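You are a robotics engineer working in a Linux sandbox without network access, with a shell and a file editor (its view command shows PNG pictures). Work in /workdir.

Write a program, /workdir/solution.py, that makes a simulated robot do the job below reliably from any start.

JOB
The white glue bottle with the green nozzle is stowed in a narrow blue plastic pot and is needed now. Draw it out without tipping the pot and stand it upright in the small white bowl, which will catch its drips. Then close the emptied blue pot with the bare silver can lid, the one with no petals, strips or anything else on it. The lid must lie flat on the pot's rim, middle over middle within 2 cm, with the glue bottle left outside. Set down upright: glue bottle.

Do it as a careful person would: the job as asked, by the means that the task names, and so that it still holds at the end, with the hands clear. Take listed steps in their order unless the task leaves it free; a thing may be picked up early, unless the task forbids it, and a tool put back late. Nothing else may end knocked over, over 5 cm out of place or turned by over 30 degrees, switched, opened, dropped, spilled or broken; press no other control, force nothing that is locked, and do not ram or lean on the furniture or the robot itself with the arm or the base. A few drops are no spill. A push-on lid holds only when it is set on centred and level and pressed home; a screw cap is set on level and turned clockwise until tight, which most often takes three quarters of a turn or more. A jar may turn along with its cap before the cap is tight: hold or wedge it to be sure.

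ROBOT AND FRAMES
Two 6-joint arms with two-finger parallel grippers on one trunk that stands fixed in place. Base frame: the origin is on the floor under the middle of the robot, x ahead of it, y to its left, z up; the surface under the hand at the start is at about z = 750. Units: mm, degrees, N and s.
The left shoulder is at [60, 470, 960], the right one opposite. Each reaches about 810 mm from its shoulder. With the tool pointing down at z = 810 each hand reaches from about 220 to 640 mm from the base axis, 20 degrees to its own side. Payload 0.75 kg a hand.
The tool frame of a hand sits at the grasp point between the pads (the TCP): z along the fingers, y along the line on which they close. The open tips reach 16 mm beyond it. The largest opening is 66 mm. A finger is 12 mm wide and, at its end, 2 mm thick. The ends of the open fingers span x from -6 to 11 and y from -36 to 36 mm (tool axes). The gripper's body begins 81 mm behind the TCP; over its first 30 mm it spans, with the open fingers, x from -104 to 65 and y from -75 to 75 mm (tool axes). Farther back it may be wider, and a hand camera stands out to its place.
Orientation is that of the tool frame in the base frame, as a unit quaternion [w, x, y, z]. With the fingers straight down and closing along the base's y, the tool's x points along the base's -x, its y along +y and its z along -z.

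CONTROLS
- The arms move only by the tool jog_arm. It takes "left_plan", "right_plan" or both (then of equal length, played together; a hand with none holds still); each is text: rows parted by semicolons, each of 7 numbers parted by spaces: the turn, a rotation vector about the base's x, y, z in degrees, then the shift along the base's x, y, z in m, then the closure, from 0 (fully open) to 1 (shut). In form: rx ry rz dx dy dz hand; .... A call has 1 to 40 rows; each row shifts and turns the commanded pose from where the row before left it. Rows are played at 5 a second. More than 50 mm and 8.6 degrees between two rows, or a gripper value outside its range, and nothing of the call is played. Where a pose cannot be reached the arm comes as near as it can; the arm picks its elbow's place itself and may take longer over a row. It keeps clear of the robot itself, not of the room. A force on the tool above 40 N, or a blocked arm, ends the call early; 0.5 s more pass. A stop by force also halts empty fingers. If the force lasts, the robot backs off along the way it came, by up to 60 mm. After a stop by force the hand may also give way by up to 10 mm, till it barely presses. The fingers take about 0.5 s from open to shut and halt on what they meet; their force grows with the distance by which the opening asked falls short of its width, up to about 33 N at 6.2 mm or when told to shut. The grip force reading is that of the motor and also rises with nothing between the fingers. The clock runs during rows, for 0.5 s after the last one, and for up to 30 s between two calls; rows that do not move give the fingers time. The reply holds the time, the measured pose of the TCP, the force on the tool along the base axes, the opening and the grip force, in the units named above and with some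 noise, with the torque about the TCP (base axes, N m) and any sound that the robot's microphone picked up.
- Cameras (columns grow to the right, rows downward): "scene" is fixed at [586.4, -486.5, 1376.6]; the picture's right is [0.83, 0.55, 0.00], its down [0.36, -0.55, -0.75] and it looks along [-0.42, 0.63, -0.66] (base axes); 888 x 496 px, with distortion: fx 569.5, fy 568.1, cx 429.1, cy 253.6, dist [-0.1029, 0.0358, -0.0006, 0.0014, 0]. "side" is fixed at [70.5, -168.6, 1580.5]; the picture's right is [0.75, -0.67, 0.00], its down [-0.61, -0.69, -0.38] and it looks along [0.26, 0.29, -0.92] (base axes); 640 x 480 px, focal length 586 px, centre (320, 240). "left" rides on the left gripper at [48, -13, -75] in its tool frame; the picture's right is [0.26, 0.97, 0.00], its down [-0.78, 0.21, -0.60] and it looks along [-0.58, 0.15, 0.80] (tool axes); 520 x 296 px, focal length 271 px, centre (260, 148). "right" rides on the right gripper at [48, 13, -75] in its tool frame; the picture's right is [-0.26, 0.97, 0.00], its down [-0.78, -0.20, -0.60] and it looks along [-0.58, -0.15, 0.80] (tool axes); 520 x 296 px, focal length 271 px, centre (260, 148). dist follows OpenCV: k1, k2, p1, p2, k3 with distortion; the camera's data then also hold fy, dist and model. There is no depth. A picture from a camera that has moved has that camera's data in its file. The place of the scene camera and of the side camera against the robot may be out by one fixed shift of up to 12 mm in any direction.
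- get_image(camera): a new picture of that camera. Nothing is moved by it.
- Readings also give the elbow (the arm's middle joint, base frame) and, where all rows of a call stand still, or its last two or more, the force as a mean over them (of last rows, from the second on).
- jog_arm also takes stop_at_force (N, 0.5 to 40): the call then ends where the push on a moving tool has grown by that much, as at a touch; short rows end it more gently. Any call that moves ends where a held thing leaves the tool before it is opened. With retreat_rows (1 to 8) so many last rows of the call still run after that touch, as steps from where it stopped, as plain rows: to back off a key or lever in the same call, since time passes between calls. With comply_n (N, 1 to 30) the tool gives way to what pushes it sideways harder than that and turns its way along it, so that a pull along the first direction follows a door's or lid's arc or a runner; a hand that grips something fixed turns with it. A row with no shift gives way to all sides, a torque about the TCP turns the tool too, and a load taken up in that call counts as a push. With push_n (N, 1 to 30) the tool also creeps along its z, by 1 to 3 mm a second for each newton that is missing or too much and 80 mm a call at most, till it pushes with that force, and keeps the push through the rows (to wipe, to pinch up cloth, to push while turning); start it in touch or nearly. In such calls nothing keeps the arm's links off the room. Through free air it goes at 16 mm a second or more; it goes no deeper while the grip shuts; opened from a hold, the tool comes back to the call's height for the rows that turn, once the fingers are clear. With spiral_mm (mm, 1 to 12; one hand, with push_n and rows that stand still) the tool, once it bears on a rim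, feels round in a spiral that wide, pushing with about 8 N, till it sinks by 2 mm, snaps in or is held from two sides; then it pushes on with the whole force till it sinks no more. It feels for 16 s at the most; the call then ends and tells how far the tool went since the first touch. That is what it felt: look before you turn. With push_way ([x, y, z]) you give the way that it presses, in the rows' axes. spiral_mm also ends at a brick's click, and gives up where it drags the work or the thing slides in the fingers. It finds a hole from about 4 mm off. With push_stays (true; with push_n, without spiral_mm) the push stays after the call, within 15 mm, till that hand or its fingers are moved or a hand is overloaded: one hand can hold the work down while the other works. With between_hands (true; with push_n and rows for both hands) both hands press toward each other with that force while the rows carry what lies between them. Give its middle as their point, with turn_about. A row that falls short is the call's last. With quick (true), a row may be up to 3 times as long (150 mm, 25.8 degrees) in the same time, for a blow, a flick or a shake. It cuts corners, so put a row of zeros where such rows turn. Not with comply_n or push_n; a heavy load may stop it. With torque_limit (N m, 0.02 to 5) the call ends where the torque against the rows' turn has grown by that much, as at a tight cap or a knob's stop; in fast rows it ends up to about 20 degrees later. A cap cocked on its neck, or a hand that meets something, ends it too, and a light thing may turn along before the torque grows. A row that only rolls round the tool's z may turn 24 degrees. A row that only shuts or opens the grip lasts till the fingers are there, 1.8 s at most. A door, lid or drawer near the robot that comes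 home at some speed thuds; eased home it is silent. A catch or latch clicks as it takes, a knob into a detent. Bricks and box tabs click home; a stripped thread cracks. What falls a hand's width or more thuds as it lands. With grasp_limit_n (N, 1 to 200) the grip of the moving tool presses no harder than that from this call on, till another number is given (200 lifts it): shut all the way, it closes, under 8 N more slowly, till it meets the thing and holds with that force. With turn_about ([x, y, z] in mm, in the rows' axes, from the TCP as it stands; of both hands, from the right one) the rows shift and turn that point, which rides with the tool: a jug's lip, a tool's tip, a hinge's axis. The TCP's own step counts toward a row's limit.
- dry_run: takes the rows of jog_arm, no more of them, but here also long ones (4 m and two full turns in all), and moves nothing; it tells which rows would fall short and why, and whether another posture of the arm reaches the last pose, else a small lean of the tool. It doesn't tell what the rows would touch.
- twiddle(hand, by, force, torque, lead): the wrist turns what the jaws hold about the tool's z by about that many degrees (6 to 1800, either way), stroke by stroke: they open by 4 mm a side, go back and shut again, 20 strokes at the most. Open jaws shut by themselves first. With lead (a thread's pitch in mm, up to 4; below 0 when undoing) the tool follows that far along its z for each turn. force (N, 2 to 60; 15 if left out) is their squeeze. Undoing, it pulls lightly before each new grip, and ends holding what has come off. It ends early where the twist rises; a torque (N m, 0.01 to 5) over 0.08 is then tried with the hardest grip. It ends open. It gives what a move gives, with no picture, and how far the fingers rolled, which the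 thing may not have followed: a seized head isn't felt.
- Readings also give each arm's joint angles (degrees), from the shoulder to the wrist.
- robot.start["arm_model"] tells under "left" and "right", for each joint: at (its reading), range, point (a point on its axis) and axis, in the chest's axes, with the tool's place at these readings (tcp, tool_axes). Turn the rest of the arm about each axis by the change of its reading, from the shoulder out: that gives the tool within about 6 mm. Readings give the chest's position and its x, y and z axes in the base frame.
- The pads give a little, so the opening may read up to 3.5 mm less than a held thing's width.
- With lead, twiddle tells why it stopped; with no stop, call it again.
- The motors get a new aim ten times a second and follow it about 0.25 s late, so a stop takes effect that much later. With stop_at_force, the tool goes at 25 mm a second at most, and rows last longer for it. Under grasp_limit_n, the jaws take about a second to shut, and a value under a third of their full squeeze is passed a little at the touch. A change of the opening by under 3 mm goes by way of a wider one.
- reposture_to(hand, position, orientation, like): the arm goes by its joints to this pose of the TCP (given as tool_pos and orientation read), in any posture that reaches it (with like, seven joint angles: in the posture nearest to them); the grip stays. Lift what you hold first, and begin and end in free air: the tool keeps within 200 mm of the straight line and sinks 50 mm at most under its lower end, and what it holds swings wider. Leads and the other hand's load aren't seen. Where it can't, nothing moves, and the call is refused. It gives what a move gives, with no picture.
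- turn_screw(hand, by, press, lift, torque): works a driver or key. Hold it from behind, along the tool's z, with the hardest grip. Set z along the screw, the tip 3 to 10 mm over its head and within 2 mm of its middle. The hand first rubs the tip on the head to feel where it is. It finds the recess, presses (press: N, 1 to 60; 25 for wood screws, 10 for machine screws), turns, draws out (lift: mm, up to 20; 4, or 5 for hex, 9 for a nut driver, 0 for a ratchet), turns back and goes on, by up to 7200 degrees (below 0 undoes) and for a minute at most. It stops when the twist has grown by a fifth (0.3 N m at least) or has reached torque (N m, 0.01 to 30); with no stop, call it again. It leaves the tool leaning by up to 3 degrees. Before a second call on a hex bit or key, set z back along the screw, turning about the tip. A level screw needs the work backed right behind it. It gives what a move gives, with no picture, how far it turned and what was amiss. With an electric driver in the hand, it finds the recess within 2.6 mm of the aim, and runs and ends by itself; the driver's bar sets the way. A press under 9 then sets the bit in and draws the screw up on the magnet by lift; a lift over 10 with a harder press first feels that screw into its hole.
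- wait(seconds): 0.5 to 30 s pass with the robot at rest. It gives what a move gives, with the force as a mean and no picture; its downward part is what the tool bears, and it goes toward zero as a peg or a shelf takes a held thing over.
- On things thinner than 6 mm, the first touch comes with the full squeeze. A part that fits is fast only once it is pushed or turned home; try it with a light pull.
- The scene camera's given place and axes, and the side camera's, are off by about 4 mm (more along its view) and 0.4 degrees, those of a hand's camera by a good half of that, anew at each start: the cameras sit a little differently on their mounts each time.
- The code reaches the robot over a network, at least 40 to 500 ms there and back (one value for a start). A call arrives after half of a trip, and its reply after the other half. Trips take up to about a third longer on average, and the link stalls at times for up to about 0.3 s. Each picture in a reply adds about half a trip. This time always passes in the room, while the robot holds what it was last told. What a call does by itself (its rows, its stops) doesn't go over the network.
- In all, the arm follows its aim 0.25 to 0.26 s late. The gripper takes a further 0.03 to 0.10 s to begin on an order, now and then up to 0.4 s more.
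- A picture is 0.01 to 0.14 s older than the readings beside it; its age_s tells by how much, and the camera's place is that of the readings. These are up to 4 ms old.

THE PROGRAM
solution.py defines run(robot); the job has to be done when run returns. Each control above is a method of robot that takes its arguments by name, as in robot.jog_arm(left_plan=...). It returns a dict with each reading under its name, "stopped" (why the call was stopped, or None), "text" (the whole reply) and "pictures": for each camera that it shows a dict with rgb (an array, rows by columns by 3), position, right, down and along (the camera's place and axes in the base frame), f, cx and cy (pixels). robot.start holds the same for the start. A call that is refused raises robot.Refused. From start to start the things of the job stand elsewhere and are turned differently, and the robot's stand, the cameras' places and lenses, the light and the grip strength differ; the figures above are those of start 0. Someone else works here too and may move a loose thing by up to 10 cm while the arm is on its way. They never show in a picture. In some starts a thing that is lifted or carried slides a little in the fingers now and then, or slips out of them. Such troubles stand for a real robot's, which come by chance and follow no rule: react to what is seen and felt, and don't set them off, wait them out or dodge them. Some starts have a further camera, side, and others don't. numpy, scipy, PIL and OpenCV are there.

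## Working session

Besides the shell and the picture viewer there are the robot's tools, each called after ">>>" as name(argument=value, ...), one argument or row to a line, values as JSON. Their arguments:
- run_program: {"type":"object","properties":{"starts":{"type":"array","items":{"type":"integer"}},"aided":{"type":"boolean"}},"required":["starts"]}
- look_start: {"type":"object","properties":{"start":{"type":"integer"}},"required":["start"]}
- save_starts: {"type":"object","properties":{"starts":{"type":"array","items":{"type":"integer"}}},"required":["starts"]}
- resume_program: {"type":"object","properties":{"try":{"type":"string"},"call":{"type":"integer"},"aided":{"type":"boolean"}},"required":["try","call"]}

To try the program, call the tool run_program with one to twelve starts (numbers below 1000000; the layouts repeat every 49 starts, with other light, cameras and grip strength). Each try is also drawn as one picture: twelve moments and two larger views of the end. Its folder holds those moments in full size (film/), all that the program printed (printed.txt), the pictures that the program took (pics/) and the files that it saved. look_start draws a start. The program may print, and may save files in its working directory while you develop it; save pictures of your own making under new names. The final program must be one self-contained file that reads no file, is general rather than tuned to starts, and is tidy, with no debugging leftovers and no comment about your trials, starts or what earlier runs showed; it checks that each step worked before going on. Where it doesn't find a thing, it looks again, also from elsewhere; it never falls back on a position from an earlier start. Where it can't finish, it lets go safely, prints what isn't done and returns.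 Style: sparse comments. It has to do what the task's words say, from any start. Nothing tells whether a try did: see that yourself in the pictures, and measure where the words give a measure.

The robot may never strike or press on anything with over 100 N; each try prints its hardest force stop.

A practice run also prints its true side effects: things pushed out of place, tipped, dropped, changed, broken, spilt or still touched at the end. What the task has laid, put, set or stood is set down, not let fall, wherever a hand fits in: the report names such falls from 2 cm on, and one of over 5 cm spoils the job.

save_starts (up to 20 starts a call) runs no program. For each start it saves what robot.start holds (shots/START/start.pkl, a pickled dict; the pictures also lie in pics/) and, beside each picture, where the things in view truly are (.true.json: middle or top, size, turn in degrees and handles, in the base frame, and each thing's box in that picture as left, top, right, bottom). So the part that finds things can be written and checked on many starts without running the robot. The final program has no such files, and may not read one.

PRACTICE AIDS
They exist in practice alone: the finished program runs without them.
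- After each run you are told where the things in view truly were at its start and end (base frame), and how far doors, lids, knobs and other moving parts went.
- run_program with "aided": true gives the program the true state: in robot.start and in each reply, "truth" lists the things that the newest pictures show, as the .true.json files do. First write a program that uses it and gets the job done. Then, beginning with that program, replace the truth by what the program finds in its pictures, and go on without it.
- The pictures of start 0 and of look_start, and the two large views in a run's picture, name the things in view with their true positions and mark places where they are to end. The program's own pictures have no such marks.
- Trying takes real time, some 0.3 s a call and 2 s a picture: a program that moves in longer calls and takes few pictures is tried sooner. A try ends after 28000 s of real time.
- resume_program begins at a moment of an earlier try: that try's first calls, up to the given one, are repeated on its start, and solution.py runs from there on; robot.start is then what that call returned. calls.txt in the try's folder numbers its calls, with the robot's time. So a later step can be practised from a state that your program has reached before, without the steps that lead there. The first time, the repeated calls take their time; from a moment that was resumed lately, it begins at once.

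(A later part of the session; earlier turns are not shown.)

View /workdir/v/slide2008.png

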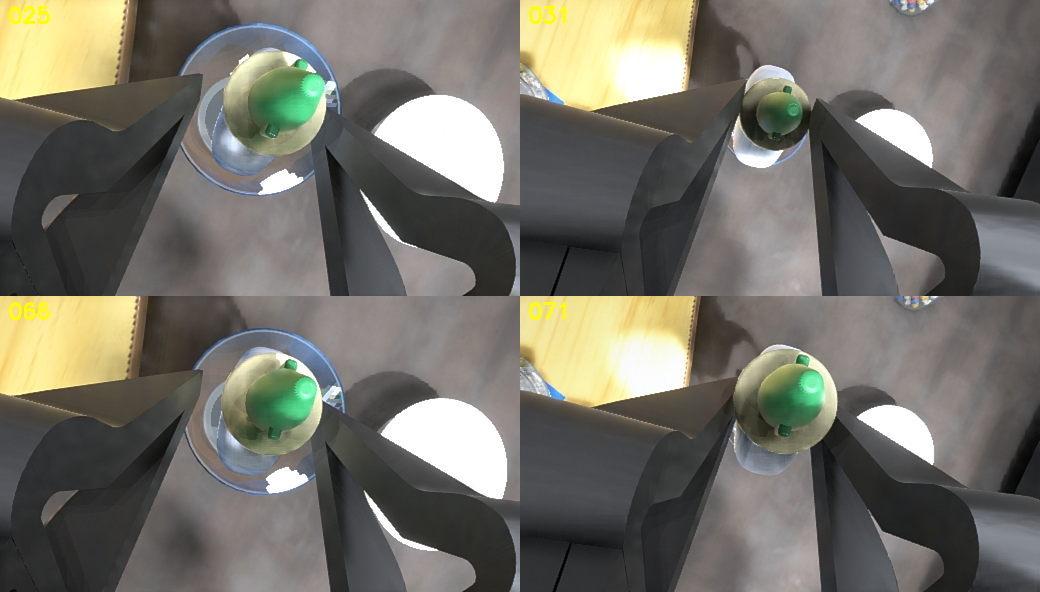

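>>> run_program(
  starts=[2012,2013,2014,2015,2016,2017,2018,2019,2020,2021,2022,2023],
  aided=false,
)

```text
start 2012: the program ran to its end; ended at 274 s after 132 calls; force stops 0; side effects: none; picture: runs/042_start2012/film.png
truly, at the start (base frame, mm): glue bottle middle [520.0, -10.0, 812.0], turned -90.0 degrees; bead bowl top [313.0, 139.0, 757.0], turned 110.0 degrees; bare can lid middle [430.0, -210.0, 836.0], turned -90.0 degrees; plastic pot middle [520.0, -10.0, 796.0], turned -90.0 degrees; bowl middle [313.0, 139.0, 769.0], turned 110.0 degrees; bead jar middle [430.0, -210.0, 792.0], turned -90.0 degrees; glue nozzle middle [520.0, -10.0, 883.0], turned to 180.0 degrees (shut 0.0, open 180.0); glue bottle collar middle [520.0, -10.0, 865.0], turned -90.0 degrees; hot glue stick middle [581.0, 338.0, 884.0], slid to 0.0 (shut 0.0, open 44.0); glue gun switch middle [621.0, 345.0, 907.0], slid to 0.0 (shut 0.0, open 12.0); paper rose middle [651.0, 70.0, 802.0], turned -90.0 degrees; paper scrap middle [674.0, 100.0, 790.0]; paper sheet middle [633.0, -149.0, 750.0]; glue gun middle [671.0, 354.0, 838.0], turned 10.0 degrees; glue gun trigger middle [666.0, 353.0, 849.0], slid to -0.0 (shut 0.0, open 10.0); paper scrap middle [692.0, 75.0, 790.0]
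truly, at the end (base frame, mm): glue bottle middle [315.0, 135.0, 815.0], turned -99.0 degrees; bead bowl top [313.0, 139.0, 757.0], turned 111.0 degrees; bare can lid middle [522.0, -20.0, 843.0], turned -77.0 degrees; plastic pot middle [523.0, -14.0, 796.0], turned -91.0 degrees; glue nozzle middle [315.0, 135.0, 886.0], turned to 180.0 degrees (shut 0.0, open 180.0); glue bottle collar middle [315.0, 135.0, 868.0], turned -99.0 degrees; bowl middle [313.0, 139.0, 769.0], turned 111.0 degrees; bead jar middle [430.0, -210.0, 792.0], turned -90.0 degrees; paper sheet middle [633.0, -149.0, 750.0]; paper rose middle [716.0, -54.0, 801.0], turned -90.0 degrees; paper rose middle [651.0, 70.0, 802.0], turned -90.0 degrees; pencil middle [747.0, -90.0, 793.0], turned 68.0 degrees; can lid with two petals middle [709.0, -219.0, 791.0], turned -90.0 degrees; tassel stand middle [722.0, 67.0, 838.0], turned -90.0 degrees; paper petal middle [744.0, -194.0, 801.0]; paper scrap middle [692.0, 75.0, 790.0]
truly, parts that move: glue nozzle turns from 0 (shut) to 180 (open) degrees: 180 at the start, 180 to 180 on the way, 180 at the end; hot glue stick slides from 0 (shut) to 44 (open) mm: 0 at the start, 0 to 0 on the way, 0 at the end; glue gun switch slides from 0 (shut) to 12 (open) mm: 0 at the start, 0 to 0 on the way, 0 at the end; glue gun trigger slides from 0 (shut) to 10 (open) mm: -0 at the start, -0 to -0 on the way, -0 at the end

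start 2013: the program ran to its end; ended at 249 s after 125 calls; force stops 0; side effects: none; picture: runs/042_start2013/film.png
truly, at the start (base frame, mm): glue bottle middle [520.0, 90.0, 812.0], turned -90.0 degrees; bead bowl top [303.0, 103.0, 757.0], turned 98.0 degrees; bare can lid middle [430.0, -110.0, 836.0], turned -90.0 degrees; plastic pot middle [520.0, 90.0, 796.0], turned -90.0 degrees; glue nozzle middle [520.0, 90.0, 883.0], turned to 180.0 degrees (shut 0.0, open 180.0); glue bottle collar middle [520.0, 90.0, 865.0], turned -90.0 degrees; bowl middle [303.0, 103.0, 769.0], turned 98.0 degrees; bead jar middle [430.0, -110.0, 792.0], turned -90.0 degrees; paper rose middle [651.0, 170.0, 802.0], turned -90.0 degrees; paper scrap middle [674.0, 200.0, 790.0]
truly, at the end (base frame, mm): glue bottle middle [303.0, 100.0, 815.0], turned -106.0 degrees; bead bowl top [303.0, 103.0, 757.0], turned 98.0 degrees; bare can lid middle [522.0, 85.0, 843.0], turned -84.0 degrees; plastic pot middle [523.0, 89.0, 796.0], turned -92.0 degrees; glue nozzle middle [303.0, 100.0, 886.0], turned to 180.0 degrees (shut 0.0, open 180.0); glue bottle collar middle [303.0, 100.0, 868.0], turned -106.0 degrees; bowl middle [303.0, 103.0, 769.0], turned 98.0 degrees; bead jar middle [430.0, -110.0, 792.0], turned -90.0 degrees; paper sheet middle [633.0, -49.0, 750.0]; paper rose middle [716.0, 46.0, 801.0], turned -90.0 degrees; paper rose middle [651.0, 170.0, 802.0], turned -90.0 degrees; can lid with two petals middle [710.0, -119.0, 791.0], turned -90.0 degrees; pencil middle [747.0, 10.0, 793.0], turned 68.0 degrees; tassel stand middle [722.0, 167.0, 838.0], turned -90.0 degrees; paper petal middle [744.0, -94.0, 801.0]; paper scrap middle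 [692.0, 175.0, 790.0]
truly, parts that move: glue nozzle turns from 0 (shut) to 180 (open) degrees: 180 at the start, 180 to 180 on the way, 180 at the end; hot glue stick slides from 0 (shut) to 44 (open) mm: 0 at the start, 0 to 0 on the way, 0 at the end; glue gun trigger slides from 0 (shut) to 10 (open) mm: -0 at the start, -0 to -0 on the way, -0 at the end

start 2014: the program ran to its end; ended at 250 s after 129 calls; force stops 0; side effects: none; picture: runs/042_start2014/film.png
truly, at the start (base frame, mm): glue bottle middle [470.0, 40.0, 812.0], turned -90.0 degrees; bead bowl top [385.0, 208.0, 757.0], turned 171.0 degrees; bare can lid middle [380.0, -160.0, 836.0], turned -90.0 degrees; plastic pot middle [470.0, 40.0, 796.0], turned -90.0 degrees; bead jar middle [380.0, -160.0, 792.0], turned -90.0 degrees; glue nozzle middle [470.0, 40.0, 883.0], turned to 180.0 degrees (shut 0.0, open 180.0); glue bottle collar middle [470.0, 40.0, 865.0], turned -90.0 degrees; bowl middle [385.0, 208.0, 769.0], turned 171.0 degrees; hot glue stick middle [531.0, 388.0, 884.0], slid to 0.0 (shut 0.0, open 44.0); glue gun switch middle [571.0, 395.0, 907.0], slid to 0.0 (shut 0.0, open 12.0); paper sheet middle [583.0, -99.0, 750.0]; paper rose middle [601.0, 120.0, 802.0], turned -90.0 degrees; paper sheet middle [570.0, -270.0, 751.0]; glue gun middle [621.0, 404.0, 838.0], turned 10.0 degrees; paper scrap middle [624.0, 150.0, 790.0]; can lid with two petals middle [659.0, -169.0, 791.0], turned -90.0 degrees
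truly, at the end (base frame, mm): glue bottle middle [388.0, 209.0, 815.0], turned -79.0 degrees; bead bowl top [385.0, 208.0, 757.0], turned 171.0 degrees; bare can lid middle [472.0, 31.0, 843.0], turned -64.0 degrees; plastic pot middle [471.0, 39.0, 796.0], turned -91.0 degrees; glue nozzle middle [388.0, 209.0, 886.0], turned to 180.0 degrees (shut 0.0, open 180.0); glue bottle collar middle [388.0, 209.0, 868.0], turned -79.0 degrees; bowl middle [385.0, 208.0, 769.0], turned 171.0 degrees; hot glue stick middle [531.0, 388.0, 884.0], slid to 0.0 (shut 0.0, open 44.0); bead jar middle [380.0, -160.0, 792.0], turned -90.0 degrees; paper rose middle [666.0, -4.0, 801.0], turned -90.0 degrees; paper sheet middle [583.0, -99.0, 750.0]; glue gun switch middle [571.0, 395.0, 907.0], slid to 0.0 (shut 0.0, open 12.0); paper rose middle [601.0, 120.0, 802.0], turned -90.0 degrees; can lid with two petals middle [659.0, -169.0, 791.0], turned -90.0 degrees; pencil middle [697.0, -40.0, 793.0], turned 68.0 degrees; paper petal middle [694.0, -144.0, 801.0]
truly, parts that move: glue nozzle turns from 0 (shut) to 180 (open) degrees: 180 at the start, 180 to 180 on the way, 180 at the end; hot glue stick slides from 0 (shut) to 44 (open) mm: 0 at the start, 0 to 0 on the way, 0 at the end; glue gun switch slides from 0 (shut) to 12 (open) mm: 0 at the start, 0 to 0 on the way, 0 at the end; glue gun trigger slides from 0 (shut) to 10 (open) mm: -0 at the start, -0 to -0 on the way, -0 at the end

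start 2015: the program ran to its end; ended at 265 s after 129 calls; force stops 0; side effects: none; picture: runs/042_start2015/film.png
truly, at the start (base frame, mm): glue bottle middle [520.0, 40.0, 812.0], turned -90.0 degrees; bead bowl top [377.0, -26.0, 757.0], turned -108.0 degrees; bare can lid middle [430.0, -160.0, 836.0], turned -90.0 degrees; plastic pot middle [520.0, 40.0, 796.0], turned -90.0 degrees; bead jar middle [430.0, -160.0, 792.0], turned -90.0 degrees; glue nozzle middle [520.0, 40.0, 883.0], turned to 180.0 degrees (shut 0.0, open 180.0); glue bottle collar middle [520.0, 40.0, 865.0], turned -90.0 degrees; bowl middle [377.0, -26.0, 769.0], turned -108.0 degrees; paper sheet middle [620.0, -270.0, 751.0]; paper sheet middle [633.0, -99.0, 750.0]; paper rose middle [651.0, 120.0, 802.0], turned -90.0 degrees; can lid with two petals middle [709.0, -169.0, 791.0], turned -90.0 degrees; paper scrap middle [674.0, 150.0, 790.0]; ruler middle [735.0, -254.0, 791.0], turned -121.0 degrees; paper scrap middle [692.0, 125.0, 790.0]; paper petal middle [744.0, -144.0, 801.0]
truly, at the end (base frame, mm): glue bottle middle [374.0, -28.0, 815.0], turned -87.0 degrees; bead bowl top [377.0, -27.0, 757.0], turned -108.0 degrees; bare can lid middle [518.0, 41.0, 843.0], turned -75.0 degrees; plastic pot middle [518.0, 45.0, 796.0], turned -89.0 degrees; glue nozzle middle [374.0, -28.0, 886.0], turned to 180.0 degrees (shut 0.0, open 180.0); glue bottle collar middle [374.0, -28.0, 868.0], turned -87.0 degrees; bowl middle [377.0, -27.0, 769.0], turned -108.0 degrees; bead jar middle [430.0, -160.0, 792.0], turned -90.0 degrees; paper sheet middle [633.0, -99.0, 750.0]; paper rose middle [716.0, -4.0, 801.0], turned -90.0 degrees; paper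 rose middle [651.0, 120.0, 802.0], turned -90.0 degrees; pencil middle [747.0, -40.0, 793.0], turned 68.0 degrees; tassel stand middle [722.0, 117.0, 838.0], turned -90.0 degrees; can lid with two petals middle [709.0, -169.0, 791.0], turned -90.0 degrees; paper scrap middle [692.0, 125.0, 790.0]; paper petal middle [744.0, -144.0, 801.0]
truly, parts that move: glue nozzle turns from 0 (shut) to 180 (open) degrees: 180 at the start, 180 to 180 on the way, 180 at the end; glue gun trigger slides from 0 (shut) to 10 (open) mm: -0 at the start, -0 to -0 on the way, -0 at the end

start 2016: the program ran to its end; ended at 230 s after 112 calls; force stops 0; side effects: none; picture: runs/042_start2016/film.png
truly, at the start (base frame, mm): glue bottle middle [470.0, -10.0, 812.0], turned -90.0 degrees; bead bowl top [262.0, -92.0, 757.0], turned -100.0 degrees; bare can lid middle [380.0, -210.0, 836.0], turned -90.0 degrees; plastic pot middle [470.0, -10.0, 796.0], turned -90.0 degrees; glue nozzle middle [470.0, -10.0, 883.0], turned to 180.0 degrees (shut 0.0, open 180.0); glue bottle collar middle [470.0, -10.0, 865.0], turned -90.0 degrees; bead jar middle [380.0, -210.0, 792.0], turned -90.0 degrees; bowl middle [262.0, -92.0, 769.0], turned -100.0 degrees; paper rose middle [601.0, 70.0, 802.0], turned -90.0 degrees; paper scrap middle [624.0, 100.0, 790.0]; paper scrap middle [642.0, 75.0, 790.0]; hot glue stick middle [531.0, 338.0, 884.0], slid to 0.0 (shut 0.0, open 44.0); tassel stand middle [672.0, 67.0, 838.0], turned -90.0 degrees; glue gun switch middle [571.0, 345.0, 907.0], slid to 0.0 (shut 0.0, open 12.0); paper rose middle [666.0, -54.0, 801.0], turned -90.0 degrees; paper sheet middle [570.0, -320.0, 751.0]
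truly, at the end (base frame, mm): glue bottle middle [263.0, -93.0, 815.0], turned -107.0 degrees; bead bowl top [262.0, -93.0, 757.0], turned -100.0 degrees; bare can lid middle [474.0, -14.0, 843.0], turned -65.0 degrees; plastic pot middle [472.0, -8.0, 796.0], turned -90.0 degrees; glue nozzle middle [263.0, -93.0, 886.0], turned to 180.0 degrees (shut 0.0, open 180.0); glue bottle collar middle [263.0, -93.0, 868.0], turned -107.0 degrees; bowl middle [262.0, -93.0, 769.0], turned -100.0 degrees; bead jar middle [380.0, -210.0, 792.0], turned -90.0 degrees; paper rose middle [666.0, -54.0, 801.0], turned -90.0 degrees; paper sheet middle [583.0, -149.0, 750.0]; paper rose middle [601.0, 70.0, 802.0], turned -90.0 degrees; pencil middle [697.0, -90.0, 793.0], turned 68.0 degrees; can lid with two petals middle [659.0, -219.0, 791.0], turned -90.0 degrees; tassel stand middle [672.0, 67.0, 838.0], turned -90.0 degrees; paper petal middle [694.0, -194.0, 801.0]; paper scrap middle [642.0, 75.0, 790.0]
truly, parts that move: glue nozzle turns from 0 (shut) to 180 (open) degrees: 180 at the start, 180 to 180 on the way, 180 at the end; hot glue stick slides from 0 (shut) to 44 (open) mm: 0 at the start, 0 to 0 on the way, 0 at the end; glue gun switch slides from 0 (shut) to 12 (open) mm: 0 at the start, 0 to 0 on the way, 0 at the end; glue gun trigger slides from 0 (shut) to 10 (open) mm: -0 at the start, -0 to -0 on the way, -0 at the end

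start 2017: the program ran to its end; ended at 246 s after 125 calls; force stops 0; side effects: none; picture: runs/042_start2017/film.png
truly, at the start (base frame, mm): glue bottle middle [520.0, 40.0, 812.0], turned -90.0 degrees; bead bowl top [385.0, 114.0, 757.0], turned -94.0 degrees; bare can lid middle [430.0, -160.0, 836.0], turned -90.0 degrees; plastic pot middle [520.0, 40.0, 796.0], turned -90.0 degrees; bead jar middle [430.0, -160.0, 792.0], turned -90.0 degrees; glue nozzle middle [520.0, 40.0, 883.0], turned to 180.0 degrees (shut 0.0, open 180.0); glue bottle collar middle [520.0, 40.0, 865.0], turned -90.0 degrees; bowl middle [385.0, 114.0, 769.0], turned -94.0 degrees; paper sheet middle [633.0, -99.0, 750.0]; paper sheet middle [620.0, -270.0, 751.0]
truly, at the end (base frame, mm): glue bottle middle [384.0, 112.0, 815.0], turned -91.0 degrees; bead bowl top [385.0, 114.0, 757.0], turned -94.0 degrees; bare can lid middle [520.0, 35.0, 843.0], turned -75.0 degrees; plastic pot middle [520.0, 38.0, 796.0], turned -90.0 degrees; glue nozzle middle [384.0, 112.0, 886.0], turned to 180.0 degrees (shut 0.0, open 180.0); glue bottle collar middle [384.0, 112.0, 868.0], turned -91.0 degrees; bowl middle [385.0, 114.0, 769.0], turned -94.0 degrees; bead jar middle [430.0, -160.0, 792.0], turned -90.0 degrees; paper sheet middle [633.0, -99.0, 750.0]; paper rose middle [716.0, -4.0, 801.0], turned -90.0 degrees; paper rose middle [651.0, 120.0, 802.0], turned -90.0 degrees; can lid with two petals middle [709.0, -169.0, 791.0], turned -90.0 degrees; pencil middle [747.0, -40.0, 793.0], turned 68.0 degrees; tassel stand middle [722.0, 117.0, 838.0], turned -90.0 degrees; paper petal middle [744.0, -144.0, 801.0]; paper scrap middle [692.0, 125.0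, 790.0]
truly, parts that move: glue nozzle turns from 0 (shut) to 180 (open) degrees: 180 at the start, 180 to 180 on the way, 180 at the end; hot glue stick slides from 0 (shut) to 44 (open) mm: 0 at the start, 0 to 0 on the way, 0 at the end; glue gun trigger slides from 0 (shut) to 10 (open) mm: -0 at the start, -0 to -0 on the way, -0 at the end

start 2018: the program ran to its end; ended at 269 s after 117 calls; force stops 0; side effects: none; picture: runs/042_start2018/film.png
truly, at the start (base frame, mm): glue bottle middle [470.0, -10.0, 812.0], turned -90.0 degrees; bead bowl top [373.0, -48.0, 757.0], turned 85.0 degrees; bare can lid middle [380.0, -210.0, 836.0], turned -90.0 degrees; plastic pot middle [470.0, -10.0, 796.0], turned -90.0 degrees; bead jar middle [380.0, -210.0, 792.0], turned -90.0 degrees; glue nozzle middle [470.0, -10.0, 883.0], turned to 180.0 degrees (shut 0.0, open 180.0); glue bottle collar middle [470.0, -10.0, 865.0], turned -90.0 degrees; bowl middle [373.0, -48.0, 769.0], turned 85.0 degrees; paper sheet middle [570.0, -320.0, 751.0]; paper sheet middle [583.0, -149.0, 750.0]; can lid with two petals middle [660.0, -219.0, 791.0], turned -90.0 degrees; hot glue stick middle [531.0, 338.0, 884.0], slid to 0.0 (shut 0.0, open 44.0); paper petal middle [694.0, -194.0, 801.0]; ruler middle [685.0, -304.0, 791.0], turned -121.0 degrees; glue gun switch middle [570.0, 345.0, 907.0], slid to 0.0 (shut 0.0, open 12.0); paper petal middle [703.0, -216.0, 802.0]
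truly, at the end (base frame, mm): glue bottle middle [373.0, -51.0, 815.0], turned -100.0 degrees; bead bowl top [373.0, -48.0, 757.0], turned 85.0 degrees; bare can lid middle [474.0, -14.0, 843.0], turned -66.0 degrees; plastic pot middle [471.0, -10.0, 796.0], turned -90.0 degrees; glue nozzle middle [373.0, -51.0, 886.0], turned to 180.0 degrees (shut 0.0, open 180.0); glue bottle collar middle [373.0, -51.0, 868.0], turned -100.0 degrees; bowl middle [373.0, -48.0, 769.0], turned 85.0 degrees; bead jar middle [380.0, -210.0, 792.0], turned -90.0 degrees; paper rose middle [666.0, -54.0, 801.0], turned -90.0 degrees; paper sheet middle [583.0, -149.0, 750.0]; paper rose middle [601.0, 70.0, 802.0], turned -90.0 degrees; pencil middle [697.0, -90.0, 793.0], turned 68.0 degrees; can lid with two petals middle [660.0, -219.0, 791.0], turned -90.0 degrees; tassel stand middle [672.0, 67.0, 838.0], turned -90.0 degrees; paper petal middle [694.0, -194.0, 801.0]; paper scrap middle [642.0, 75.0, 790.0]
truly, parts that move: glue nozzle turns from 0 (shut) to 180 (open) degrees: 180 at the start, 180 to 180 on the way, 180 at the end; hot glue stick slides from 0 (shut) to 44 (open) mm: 0 at the start, 0 to 0 on the way, 0 at the end; glue gun switch slides from 0 (shut) to 12 (open) mm: 0 at the start, 0 to 0 on the way, 0 at the end; glue gun trigger slides from 0 (shut) to 10 (open) mm: -0 at the start, -0 to -0 on the way, -0 at the end

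start 2019: the program ran to its end; ended at 232 s after 118 calls; force stops 0; side effects: none; picture: runs/042_start2019/film.png
truly, at the start (base frame, mm): glue bottle middle [520.0, -10.0, 812.0], turned -90.0 degrees; bead bowl top [318.0, -13.0, 757.0], turned 10.0 degrees; bare can lid middle [430.0, -210.0, 836.0], turned -90.0 degrees; plastic pot middle [520.0, -10.0, 796.0], turned -90.0 degrees; glue nozzle middle [520.0, -10.0, 883.0], turned to 180.0 degrees (shut 0.0, open 180.0); bead jar middle [430.0, -210.0, 792.0], turned -90.0 degrees; glue bottle collar middle [520.0, -10.0, 865.0], turned -90.0 degrees; bowl middle [318.0, -13.0, 769.0], turned 10.0 degrees; hot glue stick middle [581.0, 338.0, 884.0], slid to 0.0 (shut 0.0, open 44.0); glue gun switch middle [621.0, 345.0, 907.0], slid to 0.0 (shut 0.0, open 12.0); paper rose middle [651.0, 70.0, 802.0], turned -90.0 degrees; paper sheet middle [633.0, -149.0, 750.0]; paper sheet middle [620.0, -320.0, 751.0]; paper scrap middle [674.0, 100.0, 790.0]; paper scrap middle [692.0, 75.0, 790.0]; can lid with two petals middle [709.0, -219.0, 791.0], turned -90.0 degrees
truly, at the end (base frame, mm): glue bottle middle [317.0, -15.0, 815.0], turned -102.0 degrees; bead bowl top [318.0, -14.0, 757.0], turned 11.0 degrees; bare can lid middle [522.0, -17.0, 843.0], turned -75.0 degrees; plastic pot middle [521.0, -11.0, 796.0], turned -90.0 degrees; glue nozzle middle [317.0, -15.0, 886.0], turned to 180.0 degrees (shut 0.0, open 180.0); glue bottle collar middle [317.0, -15.0, 868.0], turned -102.0 degrees; bowl middle [318.0, -14.0, 769.0], turned 11.0 degrees; bead jar middle [430.0, -210.0, 792.0], turned -90.0 degrees; paper sheet middle [633.0, -149.0, 750.0]; paper rose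 middle [716.0, -54.0, 801.0], turned -90.0 degrees; paper rose middle [651.0, 70.0, 802.0], turned -90.0 degrees; pencil middle [747.0, -90.0, 793.0], turned 68.0 degrees; can lid with two petals middle [709.0, -219.0, 791.0], turned -90.0 degrees; tassel stand middle [722.0, 67.0, 838.0], turned -90.0 degrees; paper petal middle [744.0, -194.0, 801.0]; paper scrap middle [692.0, 75.0, 790.0]
truly, parts that move: glue nozzle turns from 0 (shut) to 180 (open) degrees: 180 at the start, 180 to 180 on the way, 180 at the end; hot glue stick slides from 0 (shut) to 44 (open) mm: 0 at the start, 0 to 0 on the way, 0 at the end; glue gun switch slides from 0 (shut) to 12 (open) mm: 0 at the start, 0 to 0 on the way, 0 at the end; glue gun trigger slides from 0 (shut) to 10 (open) mm: -0 at the start, -0 to -0 on the way, -0 at the end

start 2020: the program ran to its end; ended at 237 s after 111 calls; force stops 0; side effects: none; picture: runs/042_start2020/film.png
truly, at the start (base frame, mm): glue bottle middle [520.0, 90.0, 812.0], turned -90.0 degrees; bead bowl top [389.0, 177.0, 757.0], turned 129.0 degrees; bare can lid middle [430.0, -110.0, 836.0], turned -90.0 degrees; plastic pot middle [520.0, 90.0, 796.0], turned -90.0 degrees; glue nozzle middle [520.0, 90.0, 883.0], turned to 180.0 degrees (shut 0.0, open 180.0); glue bottle collar middle [520.0, 90.0, 865.0], turned -90.0 degrees; bead jar middle [430.0, -110.0, 792.0], turned -90.0 degrees; bowl middle [389.0, 177.0, 769.0], turned 129.0 degrees; paper rose middle [651.0, 170.0, 802.0], turned -90.0 degrees; hot glue stick middle [581.0, 438.0, 884.0], slid to 0.0 (shut 0.0, open 44.0); paper scrap middle [674.0, 200.0, 790.0]; glue gun switch middle [621.0, 445.0, 907.0], slid to 0.0 (shut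 0.0, open 12.0); paper sheet middle [633.0, -49.0, 750.0]; paper scrap middle [692.0, 175.0, 790.0]; tassel stand middle [722.0, 167.0, 838.0], turned -90.0 degrees; paper sheet middle [620.0, -220.0, 751.0]
truly, at the end (base frame, mm): glue bottle middle [399.0, 177.0, 815.0], turned -80.0 degrees; bead bowl top [390.0, 175.0, 757.0], turned 130.0 degrees; bare can lid middle [513.0, 92.0, 843.0], turned -146.0 degrees; plastic pot middle [520.0, 89.0, 796.0], turned -90.0 degrees; glue nozzle middle [399.0, 177.0, 886.0], turned to 180.0 degrees (shut 0.0, open 180.0); glue bottle collar middle [399.0, 177.0, 868.0], turned -80.0 degrees; bowl middle [390.0, 175.0, 769.0], turned 130.0 degrees; bead jar middle [430.0, -110.0, 792.0], turned -90.0 degrees; paper rose middle [651.0, 170.0, 802.0], turned -90.0 degrees; paper sheet middle [633.0, -49.0, 750.0]; hot glue stick middle [581.0, 438.0, 884.0], slid to 0.0 (shut 0.0, open 44.0); paper rose middle [716.0, 46.0, 801.0], turned -90.0 degrees; paper scrap middle [674.0, 200.0, 790.0]; paper scrap middle [692.0, 175.0, 790.0]; tassel stand middle [722.0, 167.0, 838.0], turned -90.0 degrees; glue gun switch middle [621.0, 445.0, 907.0], slid to 0.0 (shut 0.0, open 12.0)
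truly, parts that move: glue nozzle turns from 0 (shut) to 180 (open) degrees: 180 at the start, 180 to 180 on the way, 180 at the end; hot glue stick slides from 0 (shut) to 44 (open) mm: 0 at the start, 0 to 0 on the way, 0 at the end; glue gun switch slides from 0 (shut) to 12 (open) mm: 0 at the start, 0 to 0 on the way, 0 at the end; glue gun trigger slides from 0 (shut) to 10 (open) mm: -0 at the start, -0 to -0 on the way, -0 at the end

start 2021: the program ran to its end; ended at 253 s after 115 calls; force stops 0; side effects: none; picture: runs/042_start2021/film.png
truly, at the start (base frame, mm): glue bottle middle [520.0, 40.0, 812.0], turned -90.0 degrees; bead bowl top [271.0, -20.0, 757.0], turned -80.0 degrees; bare can lid middle [430.0, -160.0, 836.0], turned -90.0 degrees; plastic pot middle [520.0, 40.0, 796.0], turned -90.0 degrees; bead jar middle [430.0, -160.0, 792.0], turned -90.0 degrees; paper sheet middle [620.0, -270.0, 751.0]; glue nozzle middle [520.0, 40.0, 883.0], turned to 180.0 degrees (shut 0.0, open 180.0); glue bottle collar middle [520.0, 40.0, 865.0], turned -90.0 degrees; bowl middle [271.0, -20.0, 769.0], turned -80.0 degrees; paper sheet middle [633.0, -99.0, 750.0]; can lid with two petals middle [710.0, -169.0, 791.0], turned -90.0 degrees; ruler middle [735.0, -254.0, 791.0], turned -121.0 degrees; paper strip middle [757.0, -279.0, 792.0]; paper petal middle [744.0, -144.0, 801.0]; paper petal middle [753.0, -166.0, 802.0]; paper strip middle [780.0, -314.0, 792.0]
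truly, at the end (base frame, mm): glue bottle middle [271.0, -21.0, 815.0], turned -106.0 degrees; bead bowl top [271.0, -20.0, 757.0], turned -80.0 degrees; bare can lid middle [522.0, 35.0, 843.0], turned -75.0 degrees; plastic pot middle [521.0, 39.0, 796.0], turned -89.0 degrees; glue nozzle middle [271.0, -21.0, 886.0], turned to 180.0 degrees (shut 0.0, open 180.0); glue bottle collar middle [271.0, -21.0, 868.0], turned -106.0 degrees; bowl middle [271.0, -20.0, 769.0], turned -80.0 degrees; bead jar middle [430.0, -160.0, 792.0], turned -90.0 degrees; paper sheet middle [633.0, -99.0, 750.0]; paper rose middle [716.0, -4.0, 801.0], turned -90.0 degrees; paper rose middle [651.0, 120.0, 802.0], turned -90.0 degrees; can lid with two petals middle [710.0, -169.0, 791.0], turned -90.0 degrees; pencil middle [747.0, -40.0, 793.0], turned 68.0 degrees; paper petal middle [744.0, -144.0, 801.0]; tassel stand middle [722.0, 117.0, 838.0], turned -90.0 degrees; paper scrap middle [692.0, 125.0, 790.0]
truly, parts that move: glue nozzle turns from 0 (shut) to 180 (open) degrees: 180 at the start, 180 to 180 on the way, 180 at the end; hot glue stick slides from 0 (shut) to 44 (open) mm: 0 at the start, 0 to 0 on the way, 0 at the end; glue gun switch slides from 0 (shut) to 12 (open) mm: 0 at the start, 0 to 0 on the way, 0 at the end; glue gun trigger slides from 0 (shut) to 10 (open) mm: -0 at the start, -0 to -0 on the way, -0 at the end

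start 2022: the program ran to its end; ended at 259 s after 125 calls; force stops 0; side effects: none; picture: runs/042_start2022/film.png
truly, at the start (base frame, mm): glue bottle middle [470.0, 40.0, 812.0], turned -90.0 degrees; bead bowl top [258.0, -10.0, 757.0], turned 99.0 degrees; bare can lid middle [380.0, -160.0, 836.0], turned -90.0 degrees; plastic pot middle [470.0, 40.0, 796.0], turned -90.0 degrees; glue nozzle middle [470.0, 40.0, 883.0], turned to 180.0 degrees (shut 0.0, open 180.0); glue bottle collar middle [470.0, 40.0, 865.0], turned -90.0 degrees; bead jar middle [380.0, -160.0, 792.0], turned -90.0 degrees; bowl middle [258.0, -10.0, 769.0], turned 99.0 degrees; paper rose middle [601.0, 120.0, 802.0], turned -90.0 degrees; paper sheet middle [583.0, -99.0, 750.0]; paper scrap middle [624.0, 150.0, 790.0]; paper sheet middle [570.0, -270.0, 751.0]; hot glue stick middle [531.0, 388.0, 884.0], slid to 0.0 (shut 0.0, open 44.0); paper scrap middle [642.0, 125.0, 790.0]; tassel stand middle [672.0, 117.0, 838.0], turned -90.0 degrees; can lid with two petals middle [659.0, -169.0, 791.0], turned -90.0 degrees
truly, at the end (base frame, mm): glue bottle middle [258.0, -12.0, 815.0], turned -107.0 degrees; bead bowl top [258.0, -10.0, 757.0], turned 99.0 degrees; bare can lid middle [474.0, 31.0, 843.0], turned -66.0 degrees; plastic pot middle [472.0, 40.0, 796.0], turned -90.0 degrees; glue nozzle middle [258.0, -12.0, 886.0], turned to 180.0 degrees (shut 0.0, open 180.0); glue bottle collar middle [258.0, -12.0, 868.0], turned -107.0 degrees; bowl middle [258.0, -10.0, 769.0], turned 99.0 degrees; bead jar middle [380.0, -160.0, 792.0], turned -90.0 degrees; paper sheet middle [583.0, -99.0, 750.0]; paper rose middle [666.0, -4.0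, 801.0], turned -90.0 degrees; paper rose middle [601.0, 120.0, 802.0], turned -90.0 degrees; can lid with two petals middle [659.0, -169.0, 791.0], turned -90.0 degrees; pencil middle [697.0, -40.0, 793.0], turned 68.0 degrees; paper petal middle [694.0, -144.0, 801.0]; tassel stand middle [672.0, 117.0, 838.0], turned -90.0 degrees; paper petal middle [703.0, -166.0, 802.0]
truly, parts that move: glue nozzle turns from 0 (shut) to 180 (open) degrees: 180 at the start, 180 to 180 on the way, 180 at the end; hot glue stick slides from 0 (shut) to 44 (open) mm: 0 at the start, 0 to 0 on the way, 0 at the end; glue gun switch slides from 0 (shut) to 12 (open) mm: 0 at the start, 0 to 0 on the way, 0 at the end; glue gun trigger slides from 0 (shut) to 10 (open) mm: -0 at the start, -0 to -0 on the way, -0 at the end

start 2023: the program ran to its end; ended at 243 s after 119 calls; force stops 0; side effects: none; picture: runs/042_start2023/film.png
truly, at the start (base frame, mm): glue bottle middle [470.0, 40.0, 812.0], turned -90.0 degrees; bead bowl top [333.0, 222.0, 757.0], turned -50.0 degrees; bare can lid middle [380.0, -160.0, 836.0], turned -90.0 degrees; plastic pot middle [470.0, 40.0, 796.0], turned -90.0 degrees; glue nozzle middle [470.0, 40.0, 883.0], turned to 180.0 degrees (shut 0.0, open 180.0); glue bottle collar middle [470.0, 40.0, 865.0], turned -90.0 degrees; bowl middle [333.0, 222.0, 769.0], turned -50.0 degrees; bead jar middle [380.0, -160.0, 792.0], turned -90.0 degrees; hot glue stick middle [531.0, 388.0, 884.0], slid to 0.0 (shut 0.0, open 44.0); paper rose middle [601.0, 120.0, 802.0], turned -90.0 degrees; glue gun switch middle [570.0, 395.0, 907.0], slid to 0.0 (shut 0.0, open 12.0); paper scrap middle [624.0, 150.0, 790.0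]; paper scrap middle [642.0, 125.0, 790.0]; tassel stand middle [672.0, 117.0, 838.0], turned -90.0 degrees; glue gun middle [621.0, 404.0, 838.0], turned 10.0 degrees; glue gun trigger middle [616.0, 403.0, 849.0], slid to -0.0 (shut 0.0, open 10.0)
truly, at the end (base frame, mm): glue bottle middle [338.0, 220.0, 815.0], turned -79.0 degrees; bead bowl top [334.0, 222.0, 757.0], turned -49.0 degrees; bare can lid middle [474.0, 36.0, 843.0], turned -64.0 degrees; plastic pot middle [472.0, 41.0, 796.0], turned -91.0 degrees; glue nozzle middle [338.0, 220.0, 886.0], turned to 180.0 degrees (shut 0.0, open 180.0); glue bottle collar middle [338.0, 220.0, 868.0], turned -79.0 degrees; bowl middle [334.0, 222.0, 769.0], turned -49.0 degrees; bead jar middle [380.0, -160.0, 792.0], turned -90.0 degrees; paper rose middle [666.0, -4.0, 801.0], turned -90.0 degrees; paper sheet middle [583.0, -99.0, 750.0]; hot glue stick middle [531.0, 388.0, 884.0], slid to 0.0 (shut 0.0, open 44.0); paper rose middle [601.0, 120.0, 802.0], turned -90.0 degrees; pencil middle [697.0, -40.0, 793.0], turned 68.0 degrees; can lid with two petals middle [660.0, -169.0, 791.0], turned -90.0 degrees; tassel stand middle [672.0, 117.0, 838.0], turned -90.0 degrees; glue gun switch middle [570.0, 395.0, 907.0], slid to 0.0 (shut 0.0, open 12.0)
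truly, parts that move: glue nozzle turns from 0 (shut) to 180 (open) degrees: 180 at the start, 180 to 180 on the way, 180 at the end; hot glue stick slides from 0 (shut) to 44 (open) mm: 0 at the start, 0 to 0 on the way, 0 at the end; glue gun switch slides from 0 (shut) to 12 (open) mm: 0 at the start, 0 to 0 on the way, 0 at the end; glue gun trigger slides from 0 (shut) to 10 (open) mm: -0 at the start, -0 to -0 on the way, -0 at the end
```

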